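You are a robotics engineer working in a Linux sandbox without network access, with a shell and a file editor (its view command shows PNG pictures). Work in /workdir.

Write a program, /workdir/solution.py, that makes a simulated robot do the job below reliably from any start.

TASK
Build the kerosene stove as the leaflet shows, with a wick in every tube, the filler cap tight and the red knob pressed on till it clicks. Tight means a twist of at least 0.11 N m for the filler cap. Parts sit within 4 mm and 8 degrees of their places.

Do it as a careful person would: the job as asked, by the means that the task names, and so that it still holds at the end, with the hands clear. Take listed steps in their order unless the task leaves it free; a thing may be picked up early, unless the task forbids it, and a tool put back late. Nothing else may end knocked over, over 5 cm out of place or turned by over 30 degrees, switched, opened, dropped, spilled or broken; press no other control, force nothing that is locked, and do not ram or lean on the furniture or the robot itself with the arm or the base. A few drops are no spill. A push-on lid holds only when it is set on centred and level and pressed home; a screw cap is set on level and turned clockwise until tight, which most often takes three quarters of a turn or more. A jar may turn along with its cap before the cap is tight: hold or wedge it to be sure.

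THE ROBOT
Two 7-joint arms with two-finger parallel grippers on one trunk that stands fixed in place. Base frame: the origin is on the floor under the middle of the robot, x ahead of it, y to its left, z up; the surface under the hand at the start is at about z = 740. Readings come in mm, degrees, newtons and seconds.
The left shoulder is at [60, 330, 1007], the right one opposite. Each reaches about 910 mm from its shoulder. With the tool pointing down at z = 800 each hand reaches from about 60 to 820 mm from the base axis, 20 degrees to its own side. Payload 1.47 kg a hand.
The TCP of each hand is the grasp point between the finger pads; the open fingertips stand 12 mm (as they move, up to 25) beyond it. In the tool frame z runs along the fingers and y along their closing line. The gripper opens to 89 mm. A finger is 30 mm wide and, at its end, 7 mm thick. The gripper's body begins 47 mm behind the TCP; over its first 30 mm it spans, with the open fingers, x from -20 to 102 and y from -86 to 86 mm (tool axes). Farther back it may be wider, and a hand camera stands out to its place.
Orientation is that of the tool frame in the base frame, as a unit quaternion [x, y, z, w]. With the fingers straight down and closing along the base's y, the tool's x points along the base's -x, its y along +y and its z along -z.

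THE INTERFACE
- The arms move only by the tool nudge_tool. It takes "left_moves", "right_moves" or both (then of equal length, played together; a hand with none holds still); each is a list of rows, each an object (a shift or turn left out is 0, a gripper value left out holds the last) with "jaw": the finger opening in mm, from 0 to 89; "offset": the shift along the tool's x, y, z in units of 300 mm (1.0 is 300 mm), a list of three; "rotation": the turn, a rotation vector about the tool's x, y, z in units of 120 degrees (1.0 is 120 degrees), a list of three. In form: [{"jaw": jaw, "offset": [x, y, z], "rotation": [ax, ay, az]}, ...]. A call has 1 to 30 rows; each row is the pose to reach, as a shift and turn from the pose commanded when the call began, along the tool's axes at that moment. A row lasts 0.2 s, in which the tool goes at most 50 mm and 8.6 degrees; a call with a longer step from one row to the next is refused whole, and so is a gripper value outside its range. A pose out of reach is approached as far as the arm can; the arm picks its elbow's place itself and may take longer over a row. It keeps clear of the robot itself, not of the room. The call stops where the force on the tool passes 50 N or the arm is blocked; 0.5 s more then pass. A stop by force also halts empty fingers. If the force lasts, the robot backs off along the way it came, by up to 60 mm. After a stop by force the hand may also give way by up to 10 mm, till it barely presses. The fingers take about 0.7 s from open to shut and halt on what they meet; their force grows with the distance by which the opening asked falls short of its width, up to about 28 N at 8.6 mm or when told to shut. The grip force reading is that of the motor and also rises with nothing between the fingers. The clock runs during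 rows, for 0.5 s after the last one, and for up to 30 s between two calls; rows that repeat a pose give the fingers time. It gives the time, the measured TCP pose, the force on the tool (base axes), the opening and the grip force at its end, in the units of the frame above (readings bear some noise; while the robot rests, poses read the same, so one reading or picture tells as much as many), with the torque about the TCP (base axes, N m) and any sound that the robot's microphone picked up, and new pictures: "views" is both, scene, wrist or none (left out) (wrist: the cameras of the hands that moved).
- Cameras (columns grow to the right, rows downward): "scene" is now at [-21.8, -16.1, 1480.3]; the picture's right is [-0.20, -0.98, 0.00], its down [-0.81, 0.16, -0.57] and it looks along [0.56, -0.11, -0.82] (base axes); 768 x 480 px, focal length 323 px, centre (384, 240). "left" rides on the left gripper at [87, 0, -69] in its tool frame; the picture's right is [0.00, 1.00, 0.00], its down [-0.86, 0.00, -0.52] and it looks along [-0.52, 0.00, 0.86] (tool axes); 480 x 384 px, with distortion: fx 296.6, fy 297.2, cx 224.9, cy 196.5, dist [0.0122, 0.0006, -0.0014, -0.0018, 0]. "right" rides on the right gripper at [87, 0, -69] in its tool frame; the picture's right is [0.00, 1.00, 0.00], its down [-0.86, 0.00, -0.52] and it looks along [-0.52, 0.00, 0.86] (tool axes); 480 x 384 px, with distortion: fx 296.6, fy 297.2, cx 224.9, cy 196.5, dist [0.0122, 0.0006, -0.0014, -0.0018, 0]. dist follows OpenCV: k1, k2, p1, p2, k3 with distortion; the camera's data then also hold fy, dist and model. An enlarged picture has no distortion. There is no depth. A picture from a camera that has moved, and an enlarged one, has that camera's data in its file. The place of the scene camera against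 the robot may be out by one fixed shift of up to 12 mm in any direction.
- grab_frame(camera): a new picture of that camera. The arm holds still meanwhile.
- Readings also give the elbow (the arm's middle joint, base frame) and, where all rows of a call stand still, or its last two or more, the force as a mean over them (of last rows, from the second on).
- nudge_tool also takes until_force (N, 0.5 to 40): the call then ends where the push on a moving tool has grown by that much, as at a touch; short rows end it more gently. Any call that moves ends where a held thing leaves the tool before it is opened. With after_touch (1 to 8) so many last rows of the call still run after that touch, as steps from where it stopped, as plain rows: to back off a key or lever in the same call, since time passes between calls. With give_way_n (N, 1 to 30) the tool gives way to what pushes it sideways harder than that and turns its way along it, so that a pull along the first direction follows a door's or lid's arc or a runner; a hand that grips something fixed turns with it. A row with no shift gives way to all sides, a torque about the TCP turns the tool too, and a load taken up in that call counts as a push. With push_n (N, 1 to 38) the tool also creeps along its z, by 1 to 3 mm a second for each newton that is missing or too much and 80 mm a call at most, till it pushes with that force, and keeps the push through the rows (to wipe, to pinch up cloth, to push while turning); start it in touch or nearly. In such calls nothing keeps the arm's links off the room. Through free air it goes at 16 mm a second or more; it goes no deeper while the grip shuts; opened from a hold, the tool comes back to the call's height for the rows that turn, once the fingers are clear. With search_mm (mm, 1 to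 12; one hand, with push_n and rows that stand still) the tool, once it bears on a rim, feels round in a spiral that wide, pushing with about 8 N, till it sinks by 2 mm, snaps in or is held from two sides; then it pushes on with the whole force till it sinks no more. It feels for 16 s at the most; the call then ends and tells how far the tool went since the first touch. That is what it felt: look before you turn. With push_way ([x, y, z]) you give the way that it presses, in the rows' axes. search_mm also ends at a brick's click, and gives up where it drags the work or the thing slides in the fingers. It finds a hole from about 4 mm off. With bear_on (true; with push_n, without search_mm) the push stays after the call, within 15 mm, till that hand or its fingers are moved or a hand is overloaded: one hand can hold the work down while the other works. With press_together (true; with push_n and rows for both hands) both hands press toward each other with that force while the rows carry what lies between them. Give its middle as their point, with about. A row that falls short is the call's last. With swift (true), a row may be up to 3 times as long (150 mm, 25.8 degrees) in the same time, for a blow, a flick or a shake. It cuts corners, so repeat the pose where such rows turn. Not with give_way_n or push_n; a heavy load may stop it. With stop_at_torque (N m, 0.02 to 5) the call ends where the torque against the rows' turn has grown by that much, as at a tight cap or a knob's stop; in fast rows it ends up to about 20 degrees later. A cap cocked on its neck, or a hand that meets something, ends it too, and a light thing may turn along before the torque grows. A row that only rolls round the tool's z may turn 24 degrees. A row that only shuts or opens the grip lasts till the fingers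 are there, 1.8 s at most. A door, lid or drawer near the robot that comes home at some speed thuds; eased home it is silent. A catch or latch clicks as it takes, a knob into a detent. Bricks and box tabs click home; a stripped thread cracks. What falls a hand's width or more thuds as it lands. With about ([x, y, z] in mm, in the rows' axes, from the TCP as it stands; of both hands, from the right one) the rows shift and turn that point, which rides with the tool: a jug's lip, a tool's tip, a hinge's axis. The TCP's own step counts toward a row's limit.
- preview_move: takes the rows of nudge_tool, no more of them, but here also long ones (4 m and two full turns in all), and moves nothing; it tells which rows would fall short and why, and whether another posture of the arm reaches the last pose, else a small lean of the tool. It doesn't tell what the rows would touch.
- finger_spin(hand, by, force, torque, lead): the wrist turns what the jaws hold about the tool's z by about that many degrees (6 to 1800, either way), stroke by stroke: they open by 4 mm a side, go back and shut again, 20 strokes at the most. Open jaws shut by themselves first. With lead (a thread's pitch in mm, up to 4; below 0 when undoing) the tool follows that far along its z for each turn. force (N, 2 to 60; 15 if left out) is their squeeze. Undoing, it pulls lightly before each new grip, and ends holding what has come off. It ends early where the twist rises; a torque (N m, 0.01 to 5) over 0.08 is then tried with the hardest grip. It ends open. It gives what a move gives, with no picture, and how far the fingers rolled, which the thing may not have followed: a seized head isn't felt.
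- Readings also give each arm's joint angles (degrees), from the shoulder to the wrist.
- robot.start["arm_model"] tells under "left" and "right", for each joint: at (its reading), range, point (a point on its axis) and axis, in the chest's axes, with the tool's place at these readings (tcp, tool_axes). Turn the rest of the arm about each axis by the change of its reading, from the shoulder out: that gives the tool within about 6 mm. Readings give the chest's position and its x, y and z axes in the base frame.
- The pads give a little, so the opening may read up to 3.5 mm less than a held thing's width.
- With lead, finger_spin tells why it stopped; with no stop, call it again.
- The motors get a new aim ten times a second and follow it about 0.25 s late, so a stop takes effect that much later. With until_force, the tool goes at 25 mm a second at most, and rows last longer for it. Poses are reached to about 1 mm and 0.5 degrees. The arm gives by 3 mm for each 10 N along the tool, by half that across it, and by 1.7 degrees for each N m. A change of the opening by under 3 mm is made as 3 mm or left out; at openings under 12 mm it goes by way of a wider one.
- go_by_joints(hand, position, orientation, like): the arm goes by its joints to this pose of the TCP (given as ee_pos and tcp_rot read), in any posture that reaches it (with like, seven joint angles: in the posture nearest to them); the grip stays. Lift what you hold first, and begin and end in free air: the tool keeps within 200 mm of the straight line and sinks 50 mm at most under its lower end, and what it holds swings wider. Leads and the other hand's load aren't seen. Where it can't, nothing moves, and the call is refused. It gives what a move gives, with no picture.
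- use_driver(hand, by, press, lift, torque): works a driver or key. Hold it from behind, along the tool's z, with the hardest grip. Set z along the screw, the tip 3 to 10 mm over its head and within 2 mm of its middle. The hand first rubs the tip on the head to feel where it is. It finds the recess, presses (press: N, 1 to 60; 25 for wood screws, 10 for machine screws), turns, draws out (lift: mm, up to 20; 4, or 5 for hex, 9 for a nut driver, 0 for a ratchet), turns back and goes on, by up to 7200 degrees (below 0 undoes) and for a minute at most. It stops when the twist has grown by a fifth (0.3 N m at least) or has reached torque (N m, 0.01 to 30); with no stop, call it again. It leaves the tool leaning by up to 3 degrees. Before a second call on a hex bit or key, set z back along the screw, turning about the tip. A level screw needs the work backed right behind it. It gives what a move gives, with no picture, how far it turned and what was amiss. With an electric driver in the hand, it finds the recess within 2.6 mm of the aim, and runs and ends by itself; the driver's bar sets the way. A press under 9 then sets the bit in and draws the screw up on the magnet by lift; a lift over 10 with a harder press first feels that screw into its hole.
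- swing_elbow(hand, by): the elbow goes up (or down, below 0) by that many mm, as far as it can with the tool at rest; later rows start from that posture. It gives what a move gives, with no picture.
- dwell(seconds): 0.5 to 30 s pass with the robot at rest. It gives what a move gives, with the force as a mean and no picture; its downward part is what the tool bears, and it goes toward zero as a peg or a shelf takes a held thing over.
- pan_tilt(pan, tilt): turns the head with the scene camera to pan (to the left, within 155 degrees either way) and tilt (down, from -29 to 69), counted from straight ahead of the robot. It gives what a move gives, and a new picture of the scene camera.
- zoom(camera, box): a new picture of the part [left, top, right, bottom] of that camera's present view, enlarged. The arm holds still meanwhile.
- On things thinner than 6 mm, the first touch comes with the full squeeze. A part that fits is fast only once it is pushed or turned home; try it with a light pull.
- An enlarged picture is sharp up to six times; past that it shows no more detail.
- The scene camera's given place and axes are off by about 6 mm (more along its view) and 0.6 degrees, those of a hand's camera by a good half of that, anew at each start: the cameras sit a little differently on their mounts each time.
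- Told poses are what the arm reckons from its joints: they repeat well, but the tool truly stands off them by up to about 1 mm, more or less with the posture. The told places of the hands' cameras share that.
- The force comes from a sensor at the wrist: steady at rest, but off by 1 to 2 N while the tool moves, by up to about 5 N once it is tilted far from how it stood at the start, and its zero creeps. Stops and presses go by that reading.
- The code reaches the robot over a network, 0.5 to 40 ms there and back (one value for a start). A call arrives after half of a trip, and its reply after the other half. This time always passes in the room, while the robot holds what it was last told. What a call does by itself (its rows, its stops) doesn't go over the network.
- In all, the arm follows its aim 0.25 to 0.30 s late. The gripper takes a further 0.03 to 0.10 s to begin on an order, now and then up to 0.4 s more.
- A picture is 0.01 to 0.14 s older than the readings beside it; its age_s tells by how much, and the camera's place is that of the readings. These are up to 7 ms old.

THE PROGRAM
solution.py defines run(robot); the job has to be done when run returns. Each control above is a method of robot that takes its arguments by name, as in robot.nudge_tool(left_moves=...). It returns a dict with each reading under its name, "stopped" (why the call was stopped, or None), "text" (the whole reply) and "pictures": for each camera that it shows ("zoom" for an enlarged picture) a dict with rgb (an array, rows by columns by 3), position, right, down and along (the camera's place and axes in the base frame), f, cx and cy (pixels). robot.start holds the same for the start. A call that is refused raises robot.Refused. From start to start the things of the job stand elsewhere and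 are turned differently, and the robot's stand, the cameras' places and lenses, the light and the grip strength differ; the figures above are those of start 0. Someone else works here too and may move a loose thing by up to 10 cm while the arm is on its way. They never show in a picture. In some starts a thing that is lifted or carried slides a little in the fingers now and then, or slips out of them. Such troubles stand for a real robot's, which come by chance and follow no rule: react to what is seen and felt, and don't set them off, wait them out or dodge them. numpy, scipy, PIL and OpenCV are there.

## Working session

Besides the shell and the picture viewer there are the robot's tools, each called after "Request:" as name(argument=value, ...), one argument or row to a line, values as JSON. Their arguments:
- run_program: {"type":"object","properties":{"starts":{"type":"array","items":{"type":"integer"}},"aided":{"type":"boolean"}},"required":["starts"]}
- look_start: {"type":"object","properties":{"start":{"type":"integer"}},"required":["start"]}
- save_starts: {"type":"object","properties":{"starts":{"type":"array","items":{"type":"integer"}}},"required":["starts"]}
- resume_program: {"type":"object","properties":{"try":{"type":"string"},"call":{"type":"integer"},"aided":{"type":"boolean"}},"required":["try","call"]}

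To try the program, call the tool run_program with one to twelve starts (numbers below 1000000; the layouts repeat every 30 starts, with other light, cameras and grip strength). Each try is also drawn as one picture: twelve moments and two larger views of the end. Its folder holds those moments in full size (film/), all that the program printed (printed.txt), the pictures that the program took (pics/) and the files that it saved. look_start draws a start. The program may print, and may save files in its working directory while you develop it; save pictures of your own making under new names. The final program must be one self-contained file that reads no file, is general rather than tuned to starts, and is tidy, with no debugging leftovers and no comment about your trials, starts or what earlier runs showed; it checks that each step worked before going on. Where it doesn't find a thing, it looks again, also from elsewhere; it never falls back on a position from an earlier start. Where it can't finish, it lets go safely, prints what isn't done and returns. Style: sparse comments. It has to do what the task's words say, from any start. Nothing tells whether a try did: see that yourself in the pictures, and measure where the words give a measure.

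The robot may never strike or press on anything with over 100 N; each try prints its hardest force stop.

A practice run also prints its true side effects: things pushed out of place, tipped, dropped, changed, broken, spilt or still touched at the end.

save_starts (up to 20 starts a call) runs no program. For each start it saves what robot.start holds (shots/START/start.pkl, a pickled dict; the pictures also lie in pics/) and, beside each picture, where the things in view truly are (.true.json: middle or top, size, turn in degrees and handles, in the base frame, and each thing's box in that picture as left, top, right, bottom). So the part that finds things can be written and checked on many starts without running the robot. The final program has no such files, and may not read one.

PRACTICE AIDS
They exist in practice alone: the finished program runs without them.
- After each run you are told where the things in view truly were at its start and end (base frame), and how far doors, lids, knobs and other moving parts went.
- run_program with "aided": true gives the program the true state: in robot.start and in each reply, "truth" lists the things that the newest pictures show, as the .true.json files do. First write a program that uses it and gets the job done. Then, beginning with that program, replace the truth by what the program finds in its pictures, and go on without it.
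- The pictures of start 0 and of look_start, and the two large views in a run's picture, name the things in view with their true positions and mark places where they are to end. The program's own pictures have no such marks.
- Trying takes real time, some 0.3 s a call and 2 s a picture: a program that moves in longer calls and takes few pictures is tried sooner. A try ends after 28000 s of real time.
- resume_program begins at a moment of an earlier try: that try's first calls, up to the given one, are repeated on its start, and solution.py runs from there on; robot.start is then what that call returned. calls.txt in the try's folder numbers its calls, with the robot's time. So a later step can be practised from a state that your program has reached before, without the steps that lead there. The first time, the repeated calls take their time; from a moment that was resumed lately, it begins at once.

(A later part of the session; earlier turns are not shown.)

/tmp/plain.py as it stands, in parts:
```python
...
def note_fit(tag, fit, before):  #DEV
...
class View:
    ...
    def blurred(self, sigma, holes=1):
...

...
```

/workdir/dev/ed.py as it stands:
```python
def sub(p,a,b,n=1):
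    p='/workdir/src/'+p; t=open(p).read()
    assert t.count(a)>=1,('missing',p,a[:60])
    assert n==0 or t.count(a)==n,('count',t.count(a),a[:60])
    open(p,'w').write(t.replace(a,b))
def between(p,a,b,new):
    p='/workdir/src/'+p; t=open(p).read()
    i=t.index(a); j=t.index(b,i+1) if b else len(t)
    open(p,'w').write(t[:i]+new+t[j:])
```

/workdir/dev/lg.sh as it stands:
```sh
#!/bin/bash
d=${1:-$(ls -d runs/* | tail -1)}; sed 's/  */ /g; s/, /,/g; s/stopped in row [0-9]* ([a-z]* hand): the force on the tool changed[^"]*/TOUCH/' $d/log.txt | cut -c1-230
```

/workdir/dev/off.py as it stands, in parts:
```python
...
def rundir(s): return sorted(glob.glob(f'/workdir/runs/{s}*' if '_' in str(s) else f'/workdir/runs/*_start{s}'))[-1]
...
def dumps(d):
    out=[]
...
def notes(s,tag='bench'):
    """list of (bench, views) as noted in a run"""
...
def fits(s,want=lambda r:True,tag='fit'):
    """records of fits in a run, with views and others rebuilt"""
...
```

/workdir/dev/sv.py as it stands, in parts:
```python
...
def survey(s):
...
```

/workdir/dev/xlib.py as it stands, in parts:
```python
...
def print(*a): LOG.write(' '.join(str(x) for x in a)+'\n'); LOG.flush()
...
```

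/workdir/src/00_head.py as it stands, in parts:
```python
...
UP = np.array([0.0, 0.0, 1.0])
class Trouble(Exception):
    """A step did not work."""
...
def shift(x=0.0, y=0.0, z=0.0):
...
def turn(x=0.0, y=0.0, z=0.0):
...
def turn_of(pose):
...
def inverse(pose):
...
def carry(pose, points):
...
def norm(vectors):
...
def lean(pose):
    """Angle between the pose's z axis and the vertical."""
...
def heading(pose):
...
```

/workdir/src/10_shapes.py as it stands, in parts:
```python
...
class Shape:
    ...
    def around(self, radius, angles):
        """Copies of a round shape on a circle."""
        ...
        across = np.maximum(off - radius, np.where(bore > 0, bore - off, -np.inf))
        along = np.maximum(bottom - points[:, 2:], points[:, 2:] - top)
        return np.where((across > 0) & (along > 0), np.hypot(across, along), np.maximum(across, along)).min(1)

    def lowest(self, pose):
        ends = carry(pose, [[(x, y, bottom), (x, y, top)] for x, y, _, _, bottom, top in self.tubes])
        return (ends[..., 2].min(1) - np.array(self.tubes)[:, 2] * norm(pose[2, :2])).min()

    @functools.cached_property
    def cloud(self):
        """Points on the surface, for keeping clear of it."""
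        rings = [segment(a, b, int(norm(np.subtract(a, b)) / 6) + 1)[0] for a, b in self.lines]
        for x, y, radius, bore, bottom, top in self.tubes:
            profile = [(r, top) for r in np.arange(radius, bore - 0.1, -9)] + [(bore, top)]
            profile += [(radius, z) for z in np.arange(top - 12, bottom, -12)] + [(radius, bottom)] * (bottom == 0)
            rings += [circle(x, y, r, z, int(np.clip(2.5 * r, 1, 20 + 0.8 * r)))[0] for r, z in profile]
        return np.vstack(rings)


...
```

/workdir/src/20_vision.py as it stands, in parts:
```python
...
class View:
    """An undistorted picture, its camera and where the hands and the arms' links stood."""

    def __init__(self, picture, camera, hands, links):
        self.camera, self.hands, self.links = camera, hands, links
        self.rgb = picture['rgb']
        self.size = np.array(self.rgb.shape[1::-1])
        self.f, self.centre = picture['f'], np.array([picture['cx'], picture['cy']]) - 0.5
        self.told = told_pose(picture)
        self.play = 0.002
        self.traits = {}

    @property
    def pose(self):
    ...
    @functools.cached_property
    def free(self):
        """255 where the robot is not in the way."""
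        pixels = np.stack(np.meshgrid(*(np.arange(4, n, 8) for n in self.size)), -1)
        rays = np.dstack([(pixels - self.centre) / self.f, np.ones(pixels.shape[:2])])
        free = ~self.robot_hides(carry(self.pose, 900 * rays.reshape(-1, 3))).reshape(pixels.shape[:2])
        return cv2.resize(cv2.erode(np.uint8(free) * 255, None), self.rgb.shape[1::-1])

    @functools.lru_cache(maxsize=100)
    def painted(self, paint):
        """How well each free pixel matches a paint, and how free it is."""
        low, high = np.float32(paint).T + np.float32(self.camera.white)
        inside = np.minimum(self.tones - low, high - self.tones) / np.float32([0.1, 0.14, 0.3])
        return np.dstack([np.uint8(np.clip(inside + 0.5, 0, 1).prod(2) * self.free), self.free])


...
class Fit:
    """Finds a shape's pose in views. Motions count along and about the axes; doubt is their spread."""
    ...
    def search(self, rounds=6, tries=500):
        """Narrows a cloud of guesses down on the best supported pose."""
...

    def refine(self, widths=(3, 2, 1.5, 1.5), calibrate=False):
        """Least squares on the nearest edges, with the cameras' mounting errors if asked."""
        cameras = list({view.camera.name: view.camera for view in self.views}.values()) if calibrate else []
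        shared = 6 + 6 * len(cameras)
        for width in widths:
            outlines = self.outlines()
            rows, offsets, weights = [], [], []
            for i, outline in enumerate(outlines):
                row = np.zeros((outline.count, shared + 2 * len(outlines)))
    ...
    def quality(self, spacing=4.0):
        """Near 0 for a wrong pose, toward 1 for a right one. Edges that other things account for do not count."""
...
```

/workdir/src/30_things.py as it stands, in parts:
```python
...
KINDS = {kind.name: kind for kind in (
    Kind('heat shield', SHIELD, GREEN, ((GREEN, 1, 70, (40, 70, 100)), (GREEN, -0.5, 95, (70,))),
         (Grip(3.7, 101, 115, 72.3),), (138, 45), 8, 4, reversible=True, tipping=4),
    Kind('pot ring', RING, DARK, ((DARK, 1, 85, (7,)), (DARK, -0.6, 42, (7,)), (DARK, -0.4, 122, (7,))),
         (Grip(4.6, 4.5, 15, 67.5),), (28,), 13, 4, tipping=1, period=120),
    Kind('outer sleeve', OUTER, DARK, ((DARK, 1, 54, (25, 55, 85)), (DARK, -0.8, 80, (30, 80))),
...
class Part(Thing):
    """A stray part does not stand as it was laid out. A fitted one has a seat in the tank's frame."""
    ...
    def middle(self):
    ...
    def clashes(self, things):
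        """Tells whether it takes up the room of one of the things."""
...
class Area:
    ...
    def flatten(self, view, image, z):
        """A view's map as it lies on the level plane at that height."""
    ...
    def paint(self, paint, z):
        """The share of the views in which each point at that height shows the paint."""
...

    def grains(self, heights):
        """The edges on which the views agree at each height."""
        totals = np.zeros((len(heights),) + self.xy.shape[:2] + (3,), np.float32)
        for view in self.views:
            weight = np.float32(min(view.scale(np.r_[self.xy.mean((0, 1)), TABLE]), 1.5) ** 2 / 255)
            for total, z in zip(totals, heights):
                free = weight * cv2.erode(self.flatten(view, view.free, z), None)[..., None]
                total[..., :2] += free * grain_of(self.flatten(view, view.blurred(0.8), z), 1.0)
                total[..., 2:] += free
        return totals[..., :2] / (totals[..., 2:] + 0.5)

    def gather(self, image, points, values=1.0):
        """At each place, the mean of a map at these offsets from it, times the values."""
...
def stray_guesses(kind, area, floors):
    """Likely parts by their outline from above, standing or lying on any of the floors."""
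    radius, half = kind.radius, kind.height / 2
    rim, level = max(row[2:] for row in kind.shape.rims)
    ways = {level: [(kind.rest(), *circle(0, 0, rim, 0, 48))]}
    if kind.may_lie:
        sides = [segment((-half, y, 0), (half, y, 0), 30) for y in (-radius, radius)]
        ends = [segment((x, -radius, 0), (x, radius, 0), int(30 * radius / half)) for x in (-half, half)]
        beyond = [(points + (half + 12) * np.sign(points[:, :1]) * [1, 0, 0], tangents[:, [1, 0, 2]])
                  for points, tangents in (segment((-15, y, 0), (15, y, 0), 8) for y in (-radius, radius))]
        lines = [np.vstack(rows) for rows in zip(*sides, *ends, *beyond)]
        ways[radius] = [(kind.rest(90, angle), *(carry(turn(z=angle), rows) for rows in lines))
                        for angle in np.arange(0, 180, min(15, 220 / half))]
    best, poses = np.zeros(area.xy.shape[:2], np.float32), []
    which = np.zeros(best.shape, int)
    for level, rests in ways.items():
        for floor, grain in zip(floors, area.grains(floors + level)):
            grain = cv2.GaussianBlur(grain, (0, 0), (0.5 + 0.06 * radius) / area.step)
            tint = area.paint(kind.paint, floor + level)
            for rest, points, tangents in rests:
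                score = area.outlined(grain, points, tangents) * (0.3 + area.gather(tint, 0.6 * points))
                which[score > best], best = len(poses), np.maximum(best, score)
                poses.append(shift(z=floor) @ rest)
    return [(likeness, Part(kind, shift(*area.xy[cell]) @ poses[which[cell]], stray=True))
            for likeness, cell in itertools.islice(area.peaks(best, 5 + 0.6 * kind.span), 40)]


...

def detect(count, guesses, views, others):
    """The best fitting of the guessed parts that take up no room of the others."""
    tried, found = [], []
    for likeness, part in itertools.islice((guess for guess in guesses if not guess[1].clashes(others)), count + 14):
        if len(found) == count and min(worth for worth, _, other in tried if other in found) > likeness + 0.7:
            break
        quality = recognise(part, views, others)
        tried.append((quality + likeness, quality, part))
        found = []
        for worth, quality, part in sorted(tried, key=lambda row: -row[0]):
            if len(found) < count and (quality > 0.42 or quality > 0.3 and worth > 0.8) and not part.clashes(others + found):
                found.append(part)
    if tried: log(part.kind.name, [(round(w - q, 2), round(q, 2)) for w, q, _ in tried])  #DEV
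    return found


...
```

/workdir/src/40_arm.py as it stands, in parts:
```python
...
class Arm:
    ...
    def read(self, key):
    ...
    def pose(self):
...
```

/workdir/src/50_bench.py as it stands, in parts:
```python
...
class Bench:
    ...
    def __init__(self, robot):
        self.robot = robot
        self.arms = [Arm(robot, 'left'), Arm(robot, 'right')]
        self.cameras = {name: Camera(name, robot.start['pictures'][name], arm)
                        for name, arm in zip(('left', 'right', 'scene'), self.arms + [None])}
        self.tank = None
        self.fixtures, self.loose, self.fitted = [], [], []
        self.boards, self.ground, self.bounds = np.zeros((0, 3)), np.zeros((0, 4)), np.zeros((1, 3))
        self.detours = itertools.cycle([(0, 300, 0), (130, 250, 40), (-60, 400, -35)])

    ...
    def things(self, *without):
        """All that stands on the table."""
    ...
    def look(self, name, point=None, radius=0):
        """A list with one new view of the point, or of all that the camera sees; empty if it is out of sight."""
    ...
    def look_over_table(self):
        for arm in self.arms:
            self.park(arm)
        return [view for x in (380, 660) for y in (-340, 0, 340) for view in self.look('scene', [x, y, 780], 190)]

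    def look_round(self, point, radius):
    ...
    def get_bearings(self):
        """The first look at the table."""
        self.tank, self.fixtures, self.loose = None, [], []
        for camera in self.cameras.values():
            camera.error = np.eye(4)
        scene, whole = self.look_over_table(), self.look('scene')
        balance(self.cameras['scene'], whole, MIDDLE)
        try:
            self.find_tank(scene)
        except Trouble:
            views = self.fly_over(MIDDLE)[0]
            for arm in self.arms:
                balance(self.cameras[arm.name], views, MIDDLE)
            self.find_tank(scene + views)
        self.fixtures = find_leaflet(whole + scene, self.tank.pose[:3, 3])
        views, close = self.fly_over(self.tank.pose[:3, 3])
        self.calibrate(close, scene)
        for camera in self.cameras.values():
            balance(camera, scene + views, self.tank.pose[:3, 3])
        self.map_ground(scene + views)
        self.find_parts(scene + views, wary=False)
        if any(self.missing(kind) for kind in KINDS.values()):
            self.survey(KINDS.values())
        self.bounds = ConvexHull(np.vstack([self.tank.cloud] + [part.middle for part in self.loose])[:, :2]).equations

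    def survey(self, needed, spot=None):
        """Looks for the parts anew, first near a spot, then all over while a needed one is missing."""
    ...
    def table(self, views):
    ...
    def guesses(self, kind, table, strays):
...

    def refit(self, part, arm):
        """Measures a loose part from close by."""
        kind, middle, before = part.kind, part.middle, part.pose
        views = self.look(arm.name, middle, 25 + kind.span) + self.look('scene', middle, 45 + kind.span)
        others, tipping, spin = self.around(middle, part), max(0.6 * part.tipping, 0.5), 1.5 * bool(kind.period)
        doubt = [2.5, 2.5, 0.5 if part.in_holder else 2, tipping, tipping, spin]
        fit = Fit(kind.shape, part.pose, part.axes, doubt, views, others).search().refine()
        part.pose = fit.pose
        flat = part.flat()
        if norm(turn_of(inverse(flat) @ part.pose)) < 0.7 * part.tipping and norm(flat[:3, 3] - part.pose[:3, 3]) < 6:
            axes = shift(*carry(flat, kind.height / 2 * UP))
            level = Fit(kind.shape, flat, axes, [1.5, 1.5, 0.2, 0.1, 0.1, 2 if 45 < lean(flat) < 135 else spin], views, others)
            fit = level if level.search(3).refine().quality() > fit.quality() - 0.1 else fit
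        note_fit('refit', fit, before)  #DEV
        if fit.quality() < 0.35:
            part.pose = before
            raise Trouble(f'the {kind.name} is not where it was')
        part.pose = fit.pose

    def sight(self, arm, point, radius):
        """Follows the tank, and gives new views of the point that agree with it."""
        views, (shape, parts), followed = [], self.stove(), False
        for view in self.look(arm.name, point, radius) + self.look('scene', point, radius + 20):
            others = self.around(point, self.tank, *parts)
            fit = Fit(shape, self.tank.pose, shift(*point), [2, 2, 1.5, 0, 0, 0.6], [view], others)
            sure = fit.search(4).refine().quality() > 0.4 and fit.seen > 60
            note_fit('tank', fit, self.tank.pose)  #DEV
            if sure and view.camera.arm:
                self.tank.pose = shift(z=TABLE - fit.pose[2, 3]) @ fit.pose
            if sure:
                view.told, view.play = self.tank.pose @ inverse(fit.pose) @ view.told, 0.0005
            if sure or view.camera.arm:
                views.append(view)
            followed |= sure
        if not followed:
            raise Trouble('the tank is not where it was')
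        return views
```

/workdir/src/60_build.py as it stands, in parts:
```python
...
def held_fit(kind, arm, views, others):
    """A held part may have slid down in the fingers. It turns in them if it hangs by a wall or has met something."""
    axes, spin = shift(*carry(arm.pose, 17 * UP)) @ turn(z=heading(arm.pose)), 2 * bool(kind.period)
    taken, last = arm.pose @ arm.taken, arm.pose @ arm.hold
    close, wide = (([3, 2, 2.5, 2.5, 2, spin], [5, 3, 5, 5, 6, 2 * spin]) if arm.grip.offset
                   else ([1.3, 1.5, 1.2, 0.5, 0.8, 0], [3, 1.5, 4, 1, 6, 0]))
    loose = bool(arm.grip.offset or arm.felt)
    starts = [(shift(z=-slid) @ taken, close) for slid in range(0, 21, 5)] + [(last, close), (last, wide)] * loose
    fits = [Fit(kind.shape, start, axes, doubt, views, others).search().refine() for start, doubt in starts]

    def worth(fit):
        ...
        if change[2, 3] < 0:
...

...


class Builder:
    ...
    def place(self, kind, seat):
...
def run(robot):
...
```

View /workdir/view/a.png

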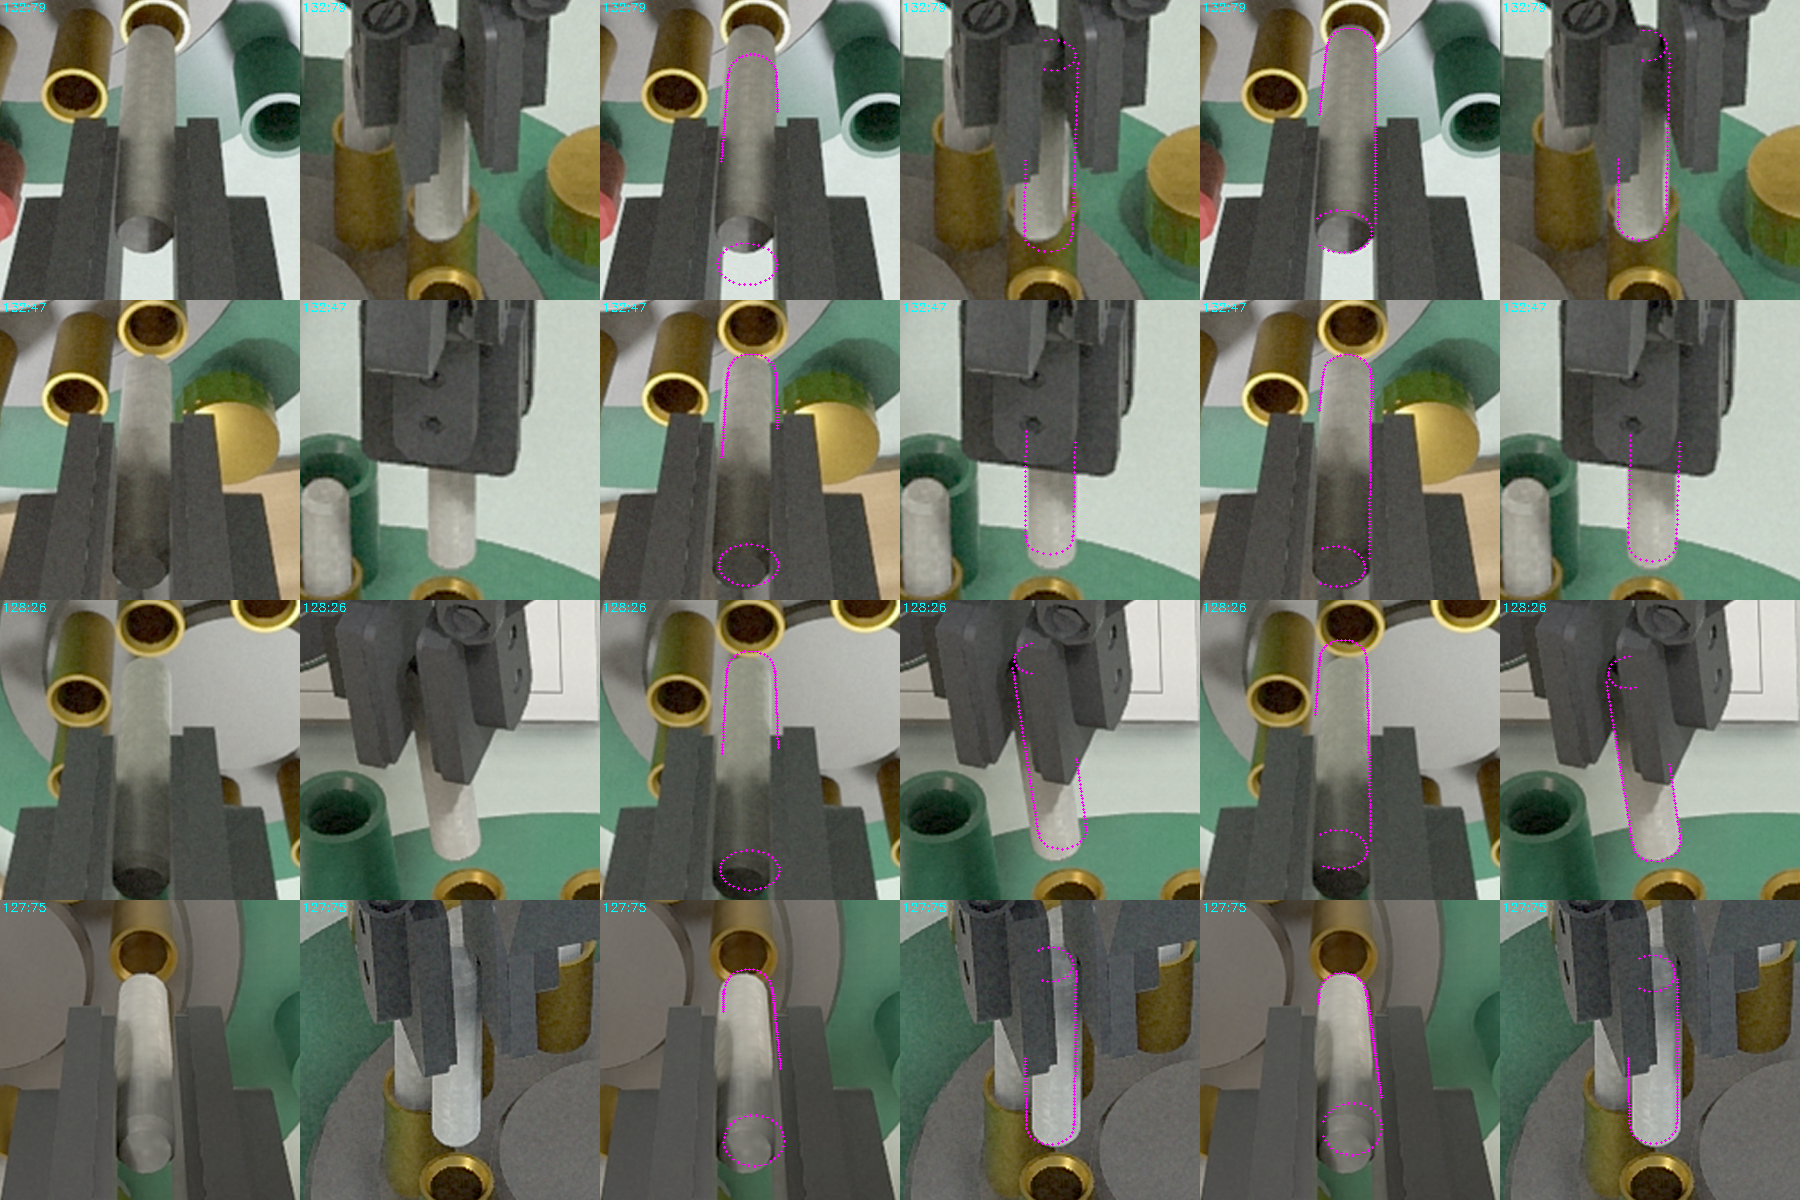

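```bash
cd /workdir && python3 - <<'EOF'
import sys; sys.path.insert(0,'dev')
from ed import sub
sub('60_build.py',"([1.3, 1.5, 1.2, 0.5, 0.8, 0], [3, 1.5, 4, 1, 6, 0])","([2.2, 1.5, 1.0, 0.5, 0.8, 0], [3, 1.5, 4, 1, 6, 0])")
EOF
python3 dev/t29.py WICK;  python3 dev/t29.py LEG,KNOB,CAP,SPREADER,INNER; dev/lg.sh runs/023_start132 | grep "refit\|TROUBLE" | cut -c1-170 | head -18
```

```text
149 med [ 0.22 -0.03 -0.19  0.41  0.62  0.12 -0.02 -0.31  0.36  0.62] 
sd [1.28 0.66 0.64 0.38 0.07 1.42 0.68 1.72 0.4  0.07]
[126.   58.    1.1   0.7  -0.4  -0.3   0.5   5.2   0.6  -5.7  -0.3   0.6]
[127.   23.    1.3   0.2   0.9  -0.7   0.5   4.7   0.7   5.9  -0.4   0.5]
[127.   75.    0.9  -1.1  -0.2  -0.2   0.5   3.1  -1.1  -4.9  -0.9   0.6]
[128.   26.    2.1  -0.8  -1.   -0.6   0.4   0.   -1.7   9.6  -0.1   0.4]
[130.   52.    4.   -0.9   0.1   0.7   0.6   4.   -0.9  -0.1   0.8   0.6]
[132.   37.   -1.4  -0.6  -0.5   0.7   0.5  -0.1  -0.7  -3.4   0.1   0.6]
[132.   47.    0.4  -0.9  -0.    0.4   0.5   0.7  -1.2   9.2   0.3   0.4]
[132.   61.   -2.9  -0.8  -0.8   0.8   0.5  -1.3  -0.9  -3.8   0.8   0.5]
[132.   79.   -4.7  -0.2  -1.    0.    0.4  -6.1  -0.2  -1.6   1.1   0.5]
94 med [ 0.21 -0.03 -0.76 -0.15  0.66  0.12 -0.04 -0.48 -0.09  0.66] 
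sd [0.87 0.59 2.13 0.51 0.1  0.92 0.59 2.02 0.5  0.1 ]
[114.  143.   -0.8   0.1  -1.3  -0.1   0.7   0.1   0.1  -3.4   0.4   0.7]
[117.  100.    0.6  -0.6  -2.8   1.2   0.5  -0.1  -0.1  -1.5  -0.5   0.5]
[120.  106.    0.4  -0.   -3.3  -1.4   0.6   0.5  -0.   -3.4  -1.4   0.6]
[121.  170.   -0.7  -0.2  -2.9  -0.3   0.8  -0.7  -0.2  -3.   -0.2   0.8]
[121.  180.    0.5  -1.1  -2.5  -0.    0.7   0.6  -1.   -2.8   0.    0.7]
[122.   11.    1.1   1.   -3.9  -0.6   0.6   1.1   1.   -4.   -0.6   0.6]
[123.  127.    0.9   0.7 -18.5  -0.2   0.8  -1.7   0.5   8.6  -0.    0.6]
[127.  130.    1.3   0.5  -2.1   0.2   0.7   1.7   0.5  -3.    0.5   0.7]
[128.  133.    0.4  -0.2   0.3  -0.5   0.6  -1.3  -0.3   7.5  -1.    0.7]
[132.  118.    2.2  -0.6  -6.3  -0.    0.5   2.2  -0.6  -6.3  -0.    0.5]
[132.  165.   -1.1  -0.    0.1   0.3   0.8  -2.   -0.    7.8   0.4   0.7]
 fit1 refit q 0.74 [('l',259,0.78),('s',42,0.5)] at [678.71 119.65 762.84] d [-0.26 -0.61 0.56] rot [-0.1 -0.2 0. ] lean 180.0 sd [0.41 0.25 0.18 0.09 0.09]
 fit2 refit q 0.71 [('l',287,0.69),('s',143,0.74)] at [413.4 99.37 751.92] d [-2.49 -3.19 -1.88] rot [ 2.7 -2.7 -0.5] lean 86.2 sd [0.42 0.42 0.25 0.24 0.24]
 fit12 refit q 0.79 [('r',166,0.81),('s',74,0.73)] at [430.65 -34.2 740.08] d [ 0.86 -0.67 -1.93] rot [-0. 0.2 0. ] lean 0.0 sd [0.36 0.38 0.17 0.1 0.09]
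 fit27 refit q 0.48 [('l',88,0.35),('s',51,0.68)] at [510.21 240.42 749.13] d [-0.54 -0.12 0.03] rot [-0.1 -0.1 -0. ] lean 0.4 sd [0.57 0.58 0.47 0.36 0.39]
 fit34 refit q 0.59 [('l',85,0.58),('s',47,0.53)] at [469.55 238.89 749.03] d [-0.35 -0.89 0.12] rot [-0.2 0.2 0. ] lean 0.0 sd [0.44 0.51 0.2 0.1 0.09]
 fit44 refit q 0.57 [('l',85,0.62),('s',51,0.49)] at [509.39 281.22 749.05] d [-0.16 0.22 -0.05] rot [-0.1 0.2 -0. ] lean 0.0 sd [0.43 0.52 0.2 0.1 0.09]
 fit51 refit q 0.67 [('l',87,0.69),('s',51,0.63)] at [467.5 279.84 748.99] d [-0.69 0.06 -0.27] rot [-0.2 0.2 -0. ] lean 0.0 sd [0.54 0.42 0.19 0.09 0.1 ]
 fit58 refit q 0.56 [('l',87,0.44),('s',51,0.75)] at [506.43 319.78 749.66] d [-1.71 -1.52 0.18] rot [ 0. -0.1 -0. ] lean 0.4 sd [0.54 0.6 0.45 0.38 0.35]
 fit68 refit q 0.43 [('l',85,0.2),('s',54,0.77)] at [466.54 318.59 749. ] d [ 0.45 -0.94 -0.59] rot [-0.1 0.3 0. ] lean 0.0 sd [0.52 0.5 0.2 0.1 0.1 ]
 fit75 refit q 0.29 [('l',85,0.05),('s',51,0.69)] at [506.04 359.34 749.01] d [-0.02 -1.67 -0.23] rot [-0.1 0.2 -0. ] lean 0.0 sd [0.51 0.49 0.2 0.1 0.1 ]
TROUBLE the wick is not where it was
 fit76 refit q 0.46 [('l',85,0.43),('s',56,0.5)] at [501.06 356.15 749.02] d [-4.99 -4.85 -0.21] rot [-0.1 0.2 0. ] lean 0.0 sd [0.51 0.52 0.2 0.1 0.1 ]
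 fit89 refit q 0.57 [('l',85,0.44),('s',54,0.78)] at [461.46 356.38 749.01] d [-3.02 -2.75 -0.22] rot [-0.1 0.2 -0. ] lean 0.0 sd [0.49 0.54 0.2 0.1 0.1 ]
 fit99 refit q 0.35 [('l',88,0.16),('s',51,0.65)] at [505.67 400.27 748.99] d [ 1.45 -0.27 -0.1 ] rot [ 0. 0.2 -0. ] lean 0.0 sd [0.55 0.46 0.2 0.1 0.1 ]
TROUBLE the wick is not where it was
 fit100 refit q 0.34 [('l',88,0.16),('s',51,0.64)] at [505.79 400.22 748.99] d [ 1.58 -0.32 -0.09] rot [0. 0.2 0. ] lean 0.0 sd [0.55 0.45 0.2 0.1 0.1 ]
TROUBLE the wick is not where it was
 fit101 refit q 0.36 [('l',88,0.19),('s',51,0.65)] at [505.34 400.19 748.65] d [ 1.17 -0.48 -0.04] rot [ 0.1 -0. 0. ] lean 0.4 sd [0.59 0.5 0.48 0.32 0.43]
```

```bash
cd /workdir && python3 dev/t27.py 132:75 132:76 132:99 132:118
```

```text
(no output)
```

View /workdir/view/a.png

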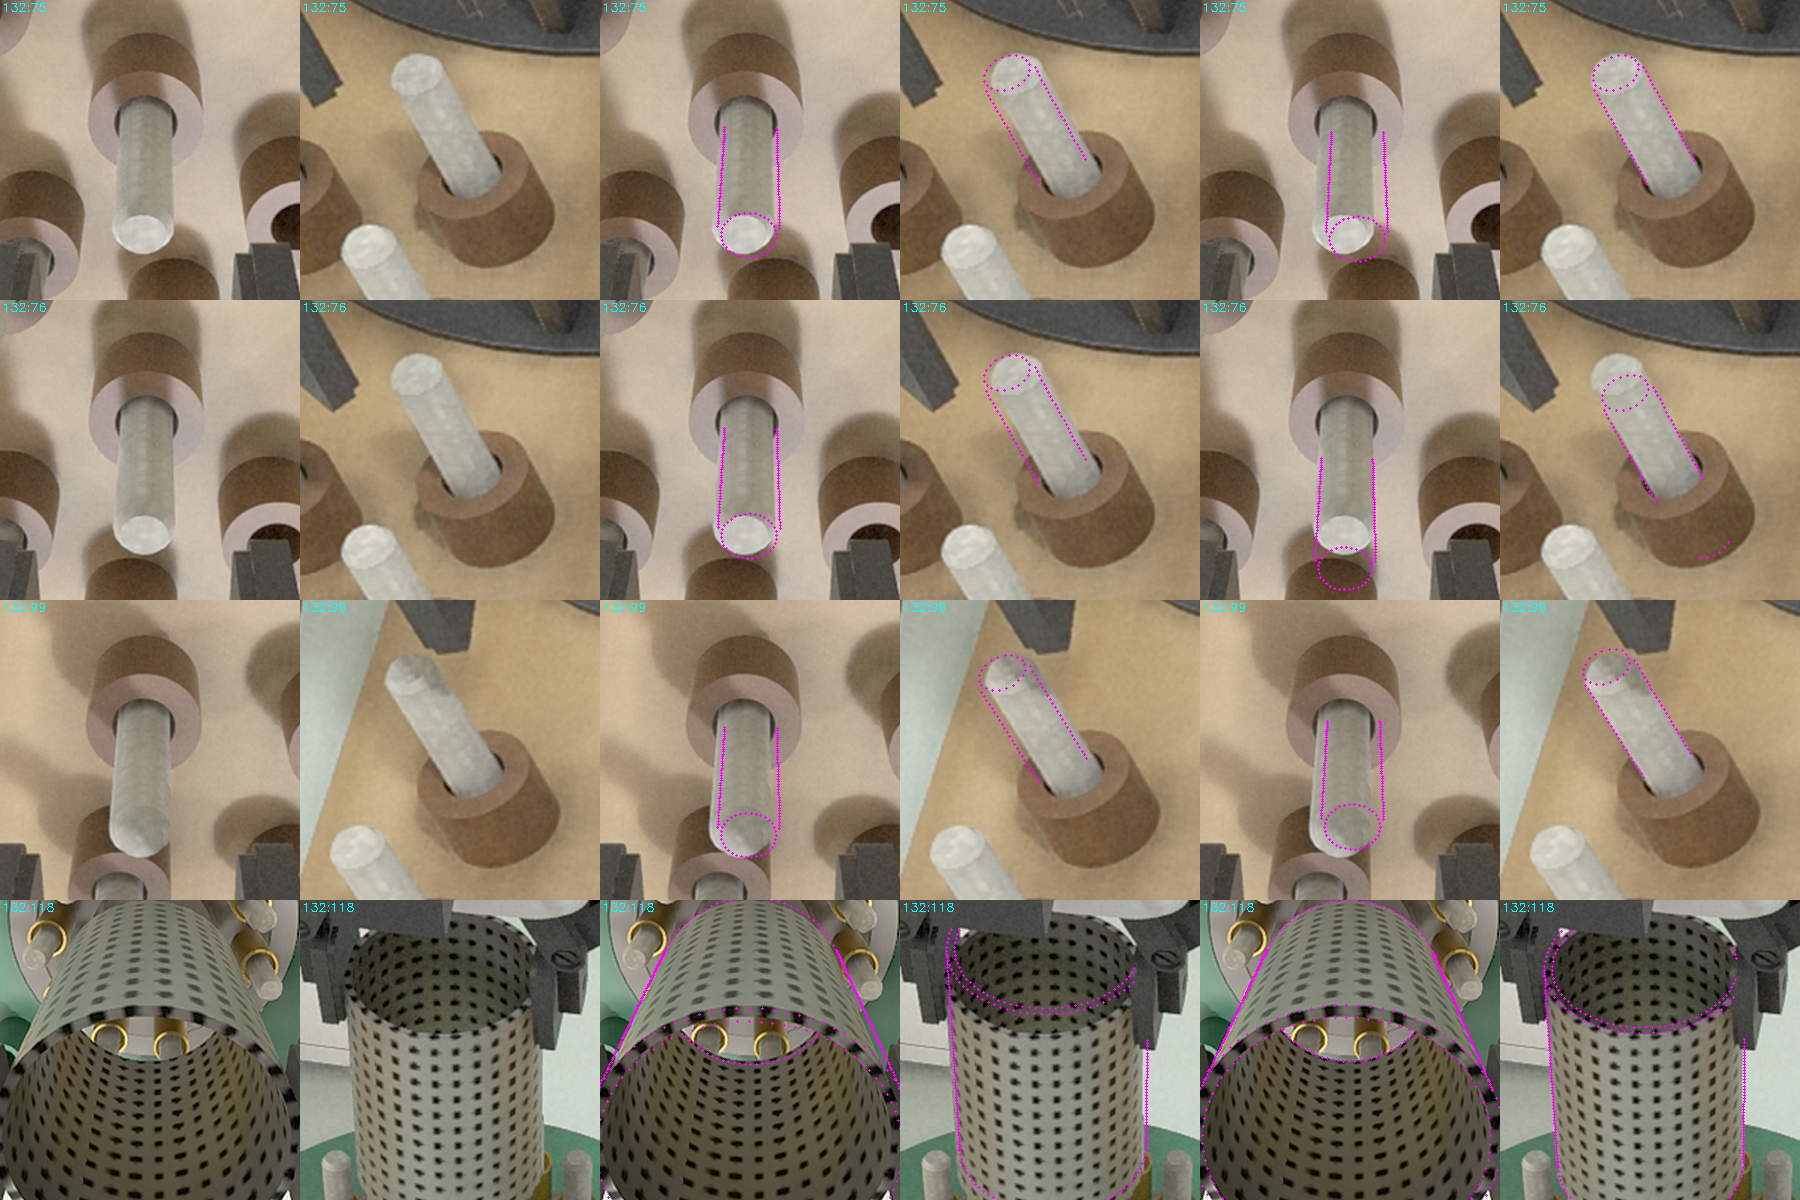

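```bash
cd /workdir && cat > /tmp/e.py <<'EOF'
import sys; sys.path.insert(0,'dev')
from ed import sub, between
B,N,T,S,A,V='60_build.py','50_bench.py','30_things.py','10_shapes.py','40_arm.py','20_vision.py'
sub(V,"    def refine(self, widths",'''    def align(self):
        """Lets each view slip to where it fits best; refining then shares out what they differ by."""
        for view in self.views:
            axes = shift(*self.axes[:3, 3] - view.eye) @ view.pose
            single = Fit(self.shape, self.pose, axes, [1.5, 1.5, 0, 0, 0, 0], [view], self.others)
            self.slips[view] = single.search(4, 200).change[:2]
        return self

    def refine(self, widths''')
t=open('src/'+N).read()
a=t.index("    def refit("); b=t.index("    def sight(")
t=t[:a]+'''    def refit(self, part, arm):
        """Measures a loose part from close by."""
        views = self.look(arm.name, part.middle, 25 + part.kind.span) + self.look('scene', part.middle, 45 + part.kind.span)
        fit = close_fit(part, views, self.around(part.middle, part))
        note_fit('refit', fit, part.pose)  #DEV
        if fit.quality() < 0.35:
            raise Trouble(f'the {part.kind.name} is not where it was')
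        part.pose = fit.pose

'''+t[b:]
open('src/'+N,'w').write(t)
sub(T,"def detect(count",'''def close_fit(part, views, others):
    """The exact pose of a known part; resting flat where the pictures allow that."""
    kind, tipping, spin = part.kind, 0.6 * part.tipping, 1.5 * bool(part.kind.period)
    shape = kind.shape + kind.holder if part.in_holder else kind.shape
    others = [other for other in others if other.shape is not kind.holder or norm(other.pose[:2, 3] - part.middle[:2]) > 15]
    doubt = [2.5, 2.5, 0.3 if part.in_holder else 2, tipping, tipping, spin]
    fit = Fit(shape, part.pose, part.axes, doubt, views, others).search().align().refine()
    flat = Part(kind, Part(kind, fit.pose).flat())
    if norm(turn_of(inverse(flat.pose) @ fit.pose)) < 0.7 * part.tipping and norm(flat.pose[:3, 3] - fit.pose[:3, 3]) < 6:
        doubt = [1.5, 1.5, 0.2, 0.1, 0.1, 2 if 45 < lean(flat.pose) < 135 else spin]
        level = Fit(shape, flat.pose, shift(*flat.middle), doubt, views, others).search(3).align().refine()
        return level if level.quality() > fit.quality() - 0.1 else fit
    return fit


def detect(count''')
EOF
python3 /tmp/e.py
cat > dev/t30.py <<'EOF'
exec(open('/workdir/dev/off.py').read())
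import multiprocessing as mp, types
cv2.setNumThreads(1)
def log(*a): pass
NAME={'WICK':'wick','LEG':'leg','KNOB':'red knob','CAP':'filler cap','SPREADER':'flame spreader','INNER':'inner sleeve','OUTER':'outer sleeve','SHIELD':'heat shield','RING':'pot ring'}
def job(run):
    D=[r for t,r in dumps(rundir(run)) if t=='fit']
    nxt={a['n']:b for a,b in zip(D,D[1:]) if a['tag']=='refit' and b['tag']=='held'}
    out=[]
    for r in fits(run,lambda r:r['tag']=='refit'):
        kind=KINDS[NAME[r['shape']]]; part=Part(kind,r['before'],in_holder=kind.holder is not None)
        f=close_fit(part,r['views'],r['others']); v=r['views'][0]; tool=v.hands[v.camera.name=='right'][0]
        d=carry(turn(z=-heading(tool)),carry(f.pose,kind.height*.8*UP)-carry(r['pose'],kind.height*.8*UP))
        hx=np.nan
        if r['n'] in nxt:
            b=nxt[r['n']]; hx=(inverse(b['axes'])@b['pose']@inverse(b['before'])@b['axes'])[0,3]
        out.append((r['shape'],[int(run.split('start')[1]),r['n'],r['q'],f.quality(),*d,hx]))
    return out
with mp.Pool(2) as p: R=sum(p.map(job,[d[5:] for d in sorted(glob.glob('runs/02[23]_*'))]),[])
for k in NAME:
    X=np.array([x for s,x in R if s==k]); ok=abs(X[:,7])<6
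    print(k,len(X),'q old/new',X[:,2:4].mean(0),'min',X[:,2:4].min(0),'sd d',X[:,4:7].std(0),'held x err old/new',X[ok,7].std().round(2),(X[ok,7]-X[ok,4]).std().round(2))
    for x in X:
        if x[3]<0.45 or norm(x[4:7])>2: print('    ',x.round(2))
EOF
python3 dev/t30.py
```

```text
WICK 158 q old/new [0.63 0.7 ] min [0.29 0.16] sd d [1.22 0.73 0.69] held x err old/new 1.31 1.18
     [126.    73.     0.61   0.16   0.39  -2.88   6.05    nan]
     [126.    74.     0.66   0.37   2.48   0.01  -1.55    nan]
     [126.   106.     0.67   0.41  -0.09  -7.27   5.48    nan]
     [126.   107.     0.57   0.29  -0.22   0.11  -0.25    nan]
     [130.    21.     0.75   0.31  -0.11   0.07   0.01  -0.81]
     [130.    49.     0.49   0.67   2.02   0.18   0.47   4.51]
     [130.    73.     0.43   0.72   4.67  -0.22  -0.12    nan]
     [132.    27.     0.48   0.65  -2.19  -0.05  -0.2    0.37]
     [132.    58.     0.56   0.69  -2.43  -0.05  -0.76  -0.19]
     [132.    75.     0.29   0.68  -1.5   -2.24  -0.1     nan]
     [132.    76.     0.46   0.69  -7.29  -0.15  -0.08  -4.94]
     [132.    89.     0.57   0.67  -4.25  -0.23  -0.13  -1.75]
     [132.    99.     0.35   0.71   1.09  -1.85  -0.03    nan]
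     [132.   100.     0.34   0.72   1.13  -1.83  -0.06    nan]
LEG 37 q old/new [0.73 0.71] min [0.51 0.61] sd d [0.24 0.19 0.14] held x err old/new 0.84 0.81
KNOB 18 q old/new [0.68 0.7 ] min [0.59 0.59] sd d [0.02 0.05 0.01] held x err old/new 0.82 0.81
CAP 18 q old/new [0.71 0.71] min [0. 0.] sd d [0.04 0.04 0.05] held x err old/new 0.65 0.65
     [129.  12.   0.   0.   0.   0.   0.  nan]
SPREADER 13 q old/new [0.63 0.63] min [0.45 0.45] sd d [0.01 0.02 0.01] held x err old/new 1.05 1.05
     [131.   103.     0.45   0.45   0.02   0.07  -0.03   2.73]
INNER 13 q old/new [0.57 0.58] min [0.5  0.49] sd d [0.17 0.14 0.13] held x err old/new 0.87 0.87
OUTER 13 q old/new [0.56 0.56] min [0.48 0.5 ] sd d [0.42 0.72 0.33] held x err old/new 0.5 0.59
     [132.   135.     0.49   0.59  -1.42   2.63   0.17  -0.07]
SHIELD 15 q old/new [0.77 0.77] min [0.7 0.7] sd d [0.1  0.2  0.18] held x err old/new 0.46 0.5
RING 13 q old/new [0.69 0.76] min [0.57 0.75] sd d [0.24 0.31 0.1 ] held x err old/new 0.79 0.79
```

```bash
cd /workdir && cat > dev/t31.py <<'EOF'
exec(open('/workdir/dev/off.py').read())
N=notes('130'); b0,v0=next(N)
for i,(b,v) in enumerate(N):
    if i==2: break
ims=[]
for a,c in zip(v0[:6],v[:6]):
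    d=a.blurred(1.0)-c.blurred(1.0); d=np.abs(d-cv2.GaussianBlur(d,(0,0),12)).max(2)
    print(a.camera.name,np.median(d),np.percentile(d,90),np.percentile(d,99))
    ims.append(np.hstack([c.rgb[...,::-1],np.dstack([np.uint8(np.clip(d*2500,0,255))]*3)]))
im=np.vstack([np.hstack([ims[1],ims[2]]),np.hstack([ims[4],ims[5]])])
cv2.imwrite('view/a.png',cv2.resize(im,None,fx=.62,fy=.62,interpolation=cv2.INTER_AREA))
EOF
python3 dev/t31.py
```

```text
scene 0.003454472 0.0298551 0.18377036
scene 0.00485412 0.044511855 0.22984046
scene 0.0023319374 0.021884719 0.16870247
scene 0.0017526215 0.0061271098 0.12527852
scene 0.0020141597 0.018488396 0.22135137
scene 0.0016307563 0.004611376 0.027494496
```

View /workdir/view/a.png

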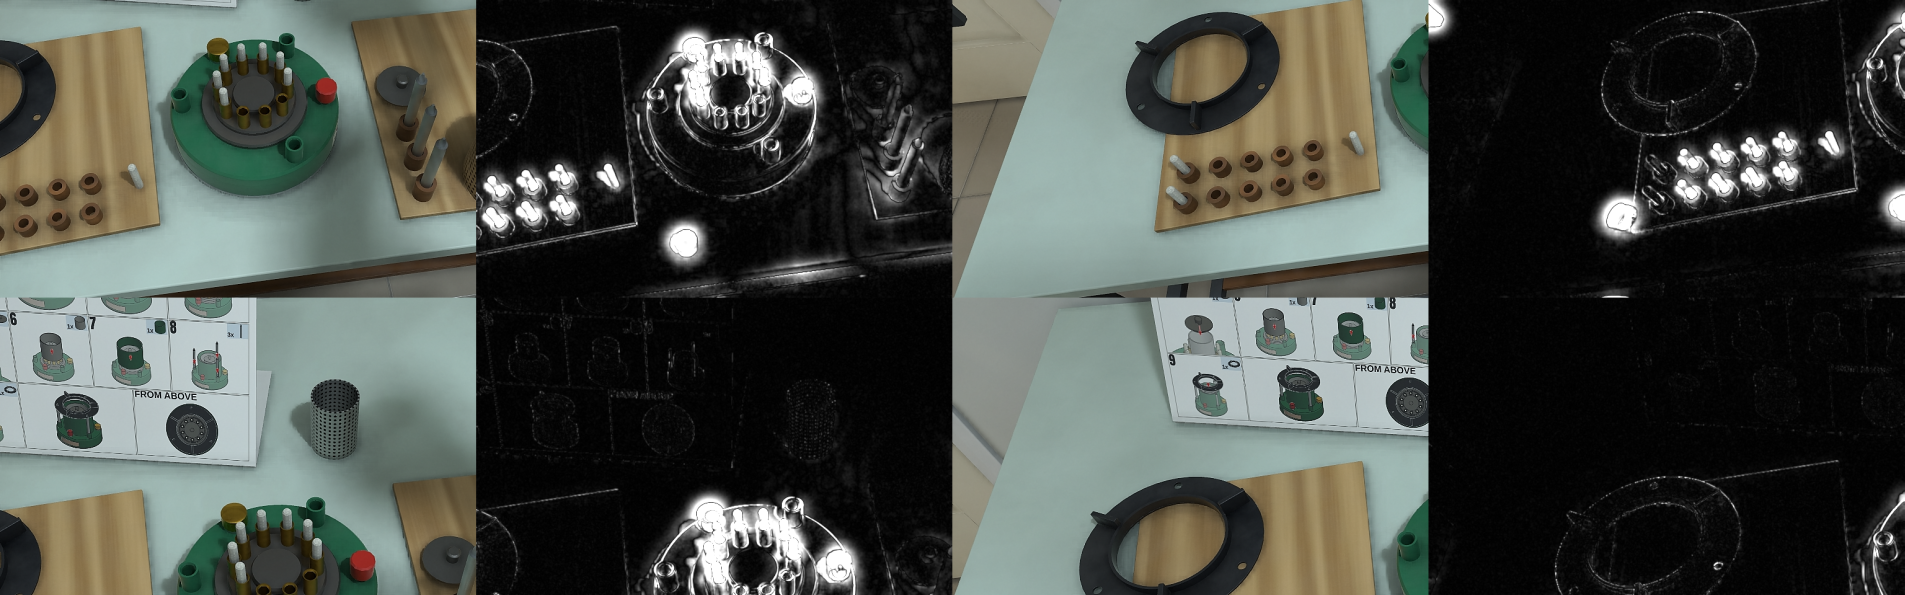

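```bash
cd /workdir && cat > /tmp/e.py <<'EOF'
import sys; sys.path.insert(0,'dev')
from ed import sub, between
B,N,T,S,A,V='60_build.py','50_bench.py','30_things.py','10_shapes.py','40_arm.py','20_vision.py'
sub(V,"""        self.traits = {}
""","""        self.traits = {}
        self.before = None
""")
sub(V,'''    """An undistorted picture, its camera and where the hands and the arms' links stood."""''',
      '''    """An undistorted picture, its camera and where the hands and the arms' links stood.
    Before is an earlier view from the same place."""''')
sub(V,"""    @functools.lru_cache(maxsize=100)
    def painted""",'''    @functools.cached_property
    def changed(self):
        """1 near what is new in the picture, apart from soft shadows."""
        old, new, patch = self.before.blurred(1.0), self.blurred(1.0), np.ones((5, 5))
        new = new - cv2.GaussianBlur(np.clip(new - old, -0.06, 0.06), (0, 0), 15)
        change = np.maximum(new - cv2.dilate(old, patch), cv2.erode(old, patch) - new).max(2)
        return cv2.dilate(np.clip(change * 60 - 0.7, 0, 1), patch)

    @functools.lru_cache(maxsize=100)
    def painted''')
sub(T,"""    def grains(self, heights):""",'''    def novelty(self, z):
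        """Lower where the views show no change."""
        changes = [self.flatten(view, view.changed, z) for view in self.views if view.before]
        return 0.35 + 0.65 * np.max(changes, 0) if changes else np.ones(self.xy.shape[:2], np.float32)

    def grains(self, heights):''')
sub(T,"""            tint = area.paint(kind.paint, floor + level)
""","""            tint = (0.3 + area.paint(kind.paint, floor + level)) * area.novelty(floor + level)
""")
sub(T,"* (0.3 + area.gather(tint, 0.6 * points))","* area.gather(tint, 0.6 * points)")
sub(N,"""        return [view for x in (380, 660) for y in (-340, 0, 340) for view in self.look('scene', [x, y, 780], 190)]
""","""        views = [view for x in (380, 660) for y in (-340, 0, 340) for view in self.look('scene', [x, y, 780], 190)]
        for view, before in zip(views, self.first_views):
            view.before = before
        return views
""")
sub(N,"self.fixtures, self.loose, self.fitted = [], [], []","self.fixtures, self.loose, self.fitted, self.first_views = [], [], [], []")
sub(N,"""            self.survey(KINDS.values())
""","""            self.survey(KINDS.values())
        self.first_views = scene
""")
EOF
python3 /tmp/e.py
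cat > dev/t32.py <<'EOF'
exec(open('/workdir/dev/off.py').read())
def log(*a): print(*a)
run,name=sys.argv[1],sys.argv[2]; which=[int(a) for a in sys.argv[3:]]
N=notes(run); b0,v0=next(N)
for i,(b,v) in enumerate(N,1):
    if i not in which: continue
    for a,c in zip(v0[:6],v[:6]): c.before=a
    kind=KINDS[name]; t=time.time()
    g=b.guesses(kind,b.table(v),True); others=[x for x in b.things() if x.shape is not kind.holder]
    g=[x for x in g if not x[1].clashes(others)]
    print(i,len(v),round(time.time()-t,1),[(round(l,2),p.middle.round().astype(int).tolist(),round(lean(p.pose))) for l,p in g[:8]])
    print([p.middle for p in detect(1,g,v,others)])
EOF
python3 dev/t32.py 130 wick 1 2 3 4 5 6
```

```text
1 10 10.0 [(0.48, [421, 151, 784], 0), (0.44, [423, -275, 766], 0), (0.44, [227, -199, 754], 90), (0.4, [221, -269, 745], 90), (0.39, [221, -247, 745], 90), (0.39, [331, -249, 763], 90), (0.38, [363, -271, 775], 0), (0.38, [259, -231, 763], 90)]
wick [(0.48, 0.27), (0.44, 0.15), (0.44, 0.28), (0.4, 0.31), (0.39, 0.3), (0.39, 0.0), (0.38, 0.19), (0.38, 0.24), (0.36, 0.28), (0.36, 0.31), (0.36, 0.0), (0.36, 0.34), (0.35, 0.36), (0.32, 0.26), (0.32, 0.21)]
[]
2 24 14.8 [(0.39, [297, -191, 745], 90), (0.36, [397, 143, 775], 0), (0.35, [491, 5, 829], 0), (0.33, [319, -191, 745], 90), (0.31, [487, -67, 829], 0), (0.3, [451, -75, 838], 0), (0.29, [229, -191, 745], 90), (0.29, [269, -231, 745], 90)]
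wick [(0.39, 0.31), (0.36, 0.71)]
[array([394.41, 141.96, 776.79])]
3 10 10.0 [(0.73, [437, -72, 883], 0), (0.72, [477, -78, 829], 0), (0.69, [457, -64, 892], 0), (0.69, [439, 16, 892], 0), (0.66, [491, -18, 874], 0), (0.66, [475, -44, 892], 0), (0.65, [411, 10, 892], 0), (0.64, [549, -76, 775], 0)]
wick [(0.73, 0.18), (0.72, 0.1), (0.69, 0.0), (0.69, 0.16), (0.66, 0.21), (0.66, -0.01), (0.65, 0.16), (0.64, 0.0), (0.59, 0.18), (0.59, 0.02), (0.56, -0.08), (0.53, -0.07), (0.5, -0.11), (0.48, -0.01), (0.48, 0.01)]
[]
4 24 14.4 [(0.46, [457, -64, 892], 0), (0.44, [475, -44, 892], 0), (0.44, [465, 6, 892], 0), (0.4, [413, 10, 892], 0), (0.4, [485, 274, 775], 0), (0.4, [477, -18, 892], 0), (0.38, [435, -72, 883], 0), (0.38, [439, 16, 892], 0)]
wick [(0.46, 0.18), (0.44, 0.05), (0.44, 0.1), (0.4, 0.01), (0.4, 0.04), (0.4, 0.08), (0.38, 0.03), (0.38, 0.14), (0.36, 0.4), (0.33, 0.71)]
[array([359.3 , 131.75, 776.44])]
5 24 15.4 [(0.45, [485, 274, 775], 0), (0.45, [491, 6, 829], 0), (0.42, [477, -44, 892], 0), (0.42, [465, 6, 892], 0), (0.41, [413, 10, 892], 0), (0.41, [459, -64, 892], 0), (0.4, [479, -18, 892], 0), (0.39, [441, 16, 892], 0)]
wick [(0.45, 0.05), (0.45, 0.23), (0.42, 0.12), (0.42, 0.1), (0.41, -0.01), (0.41, 0.16), (0.4, 0.06), (0.39, 0.1), (0.38, 0.36), (0.37, 0.76)]
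[array([359.31, 132.08, 776.04])]
6 24 14.1 [(0.44, [491, 6, 829], 0), (0.43, [441, 16, 892], 0), (0.41, [465, 6, 892], 0), (0.39, [395, -10, 892], 0), (0.38, [415, 10, 892], 0), (0.38, [477, -46, 892], 0), (0.38, [479, -18, 892], 0), (0.35, [459, -66, 892], 0)]
wick [(0.44, 0.29), (0.43, 0.02), (0.41, -0.01), (0.39, -0.0), (0.38, 0.06), (0.38, 0.1), (0.38, 0.11), (0.35, 0.13), (0.35, 0.73)]
[array([359.36, 131.34, 776.78])]
```

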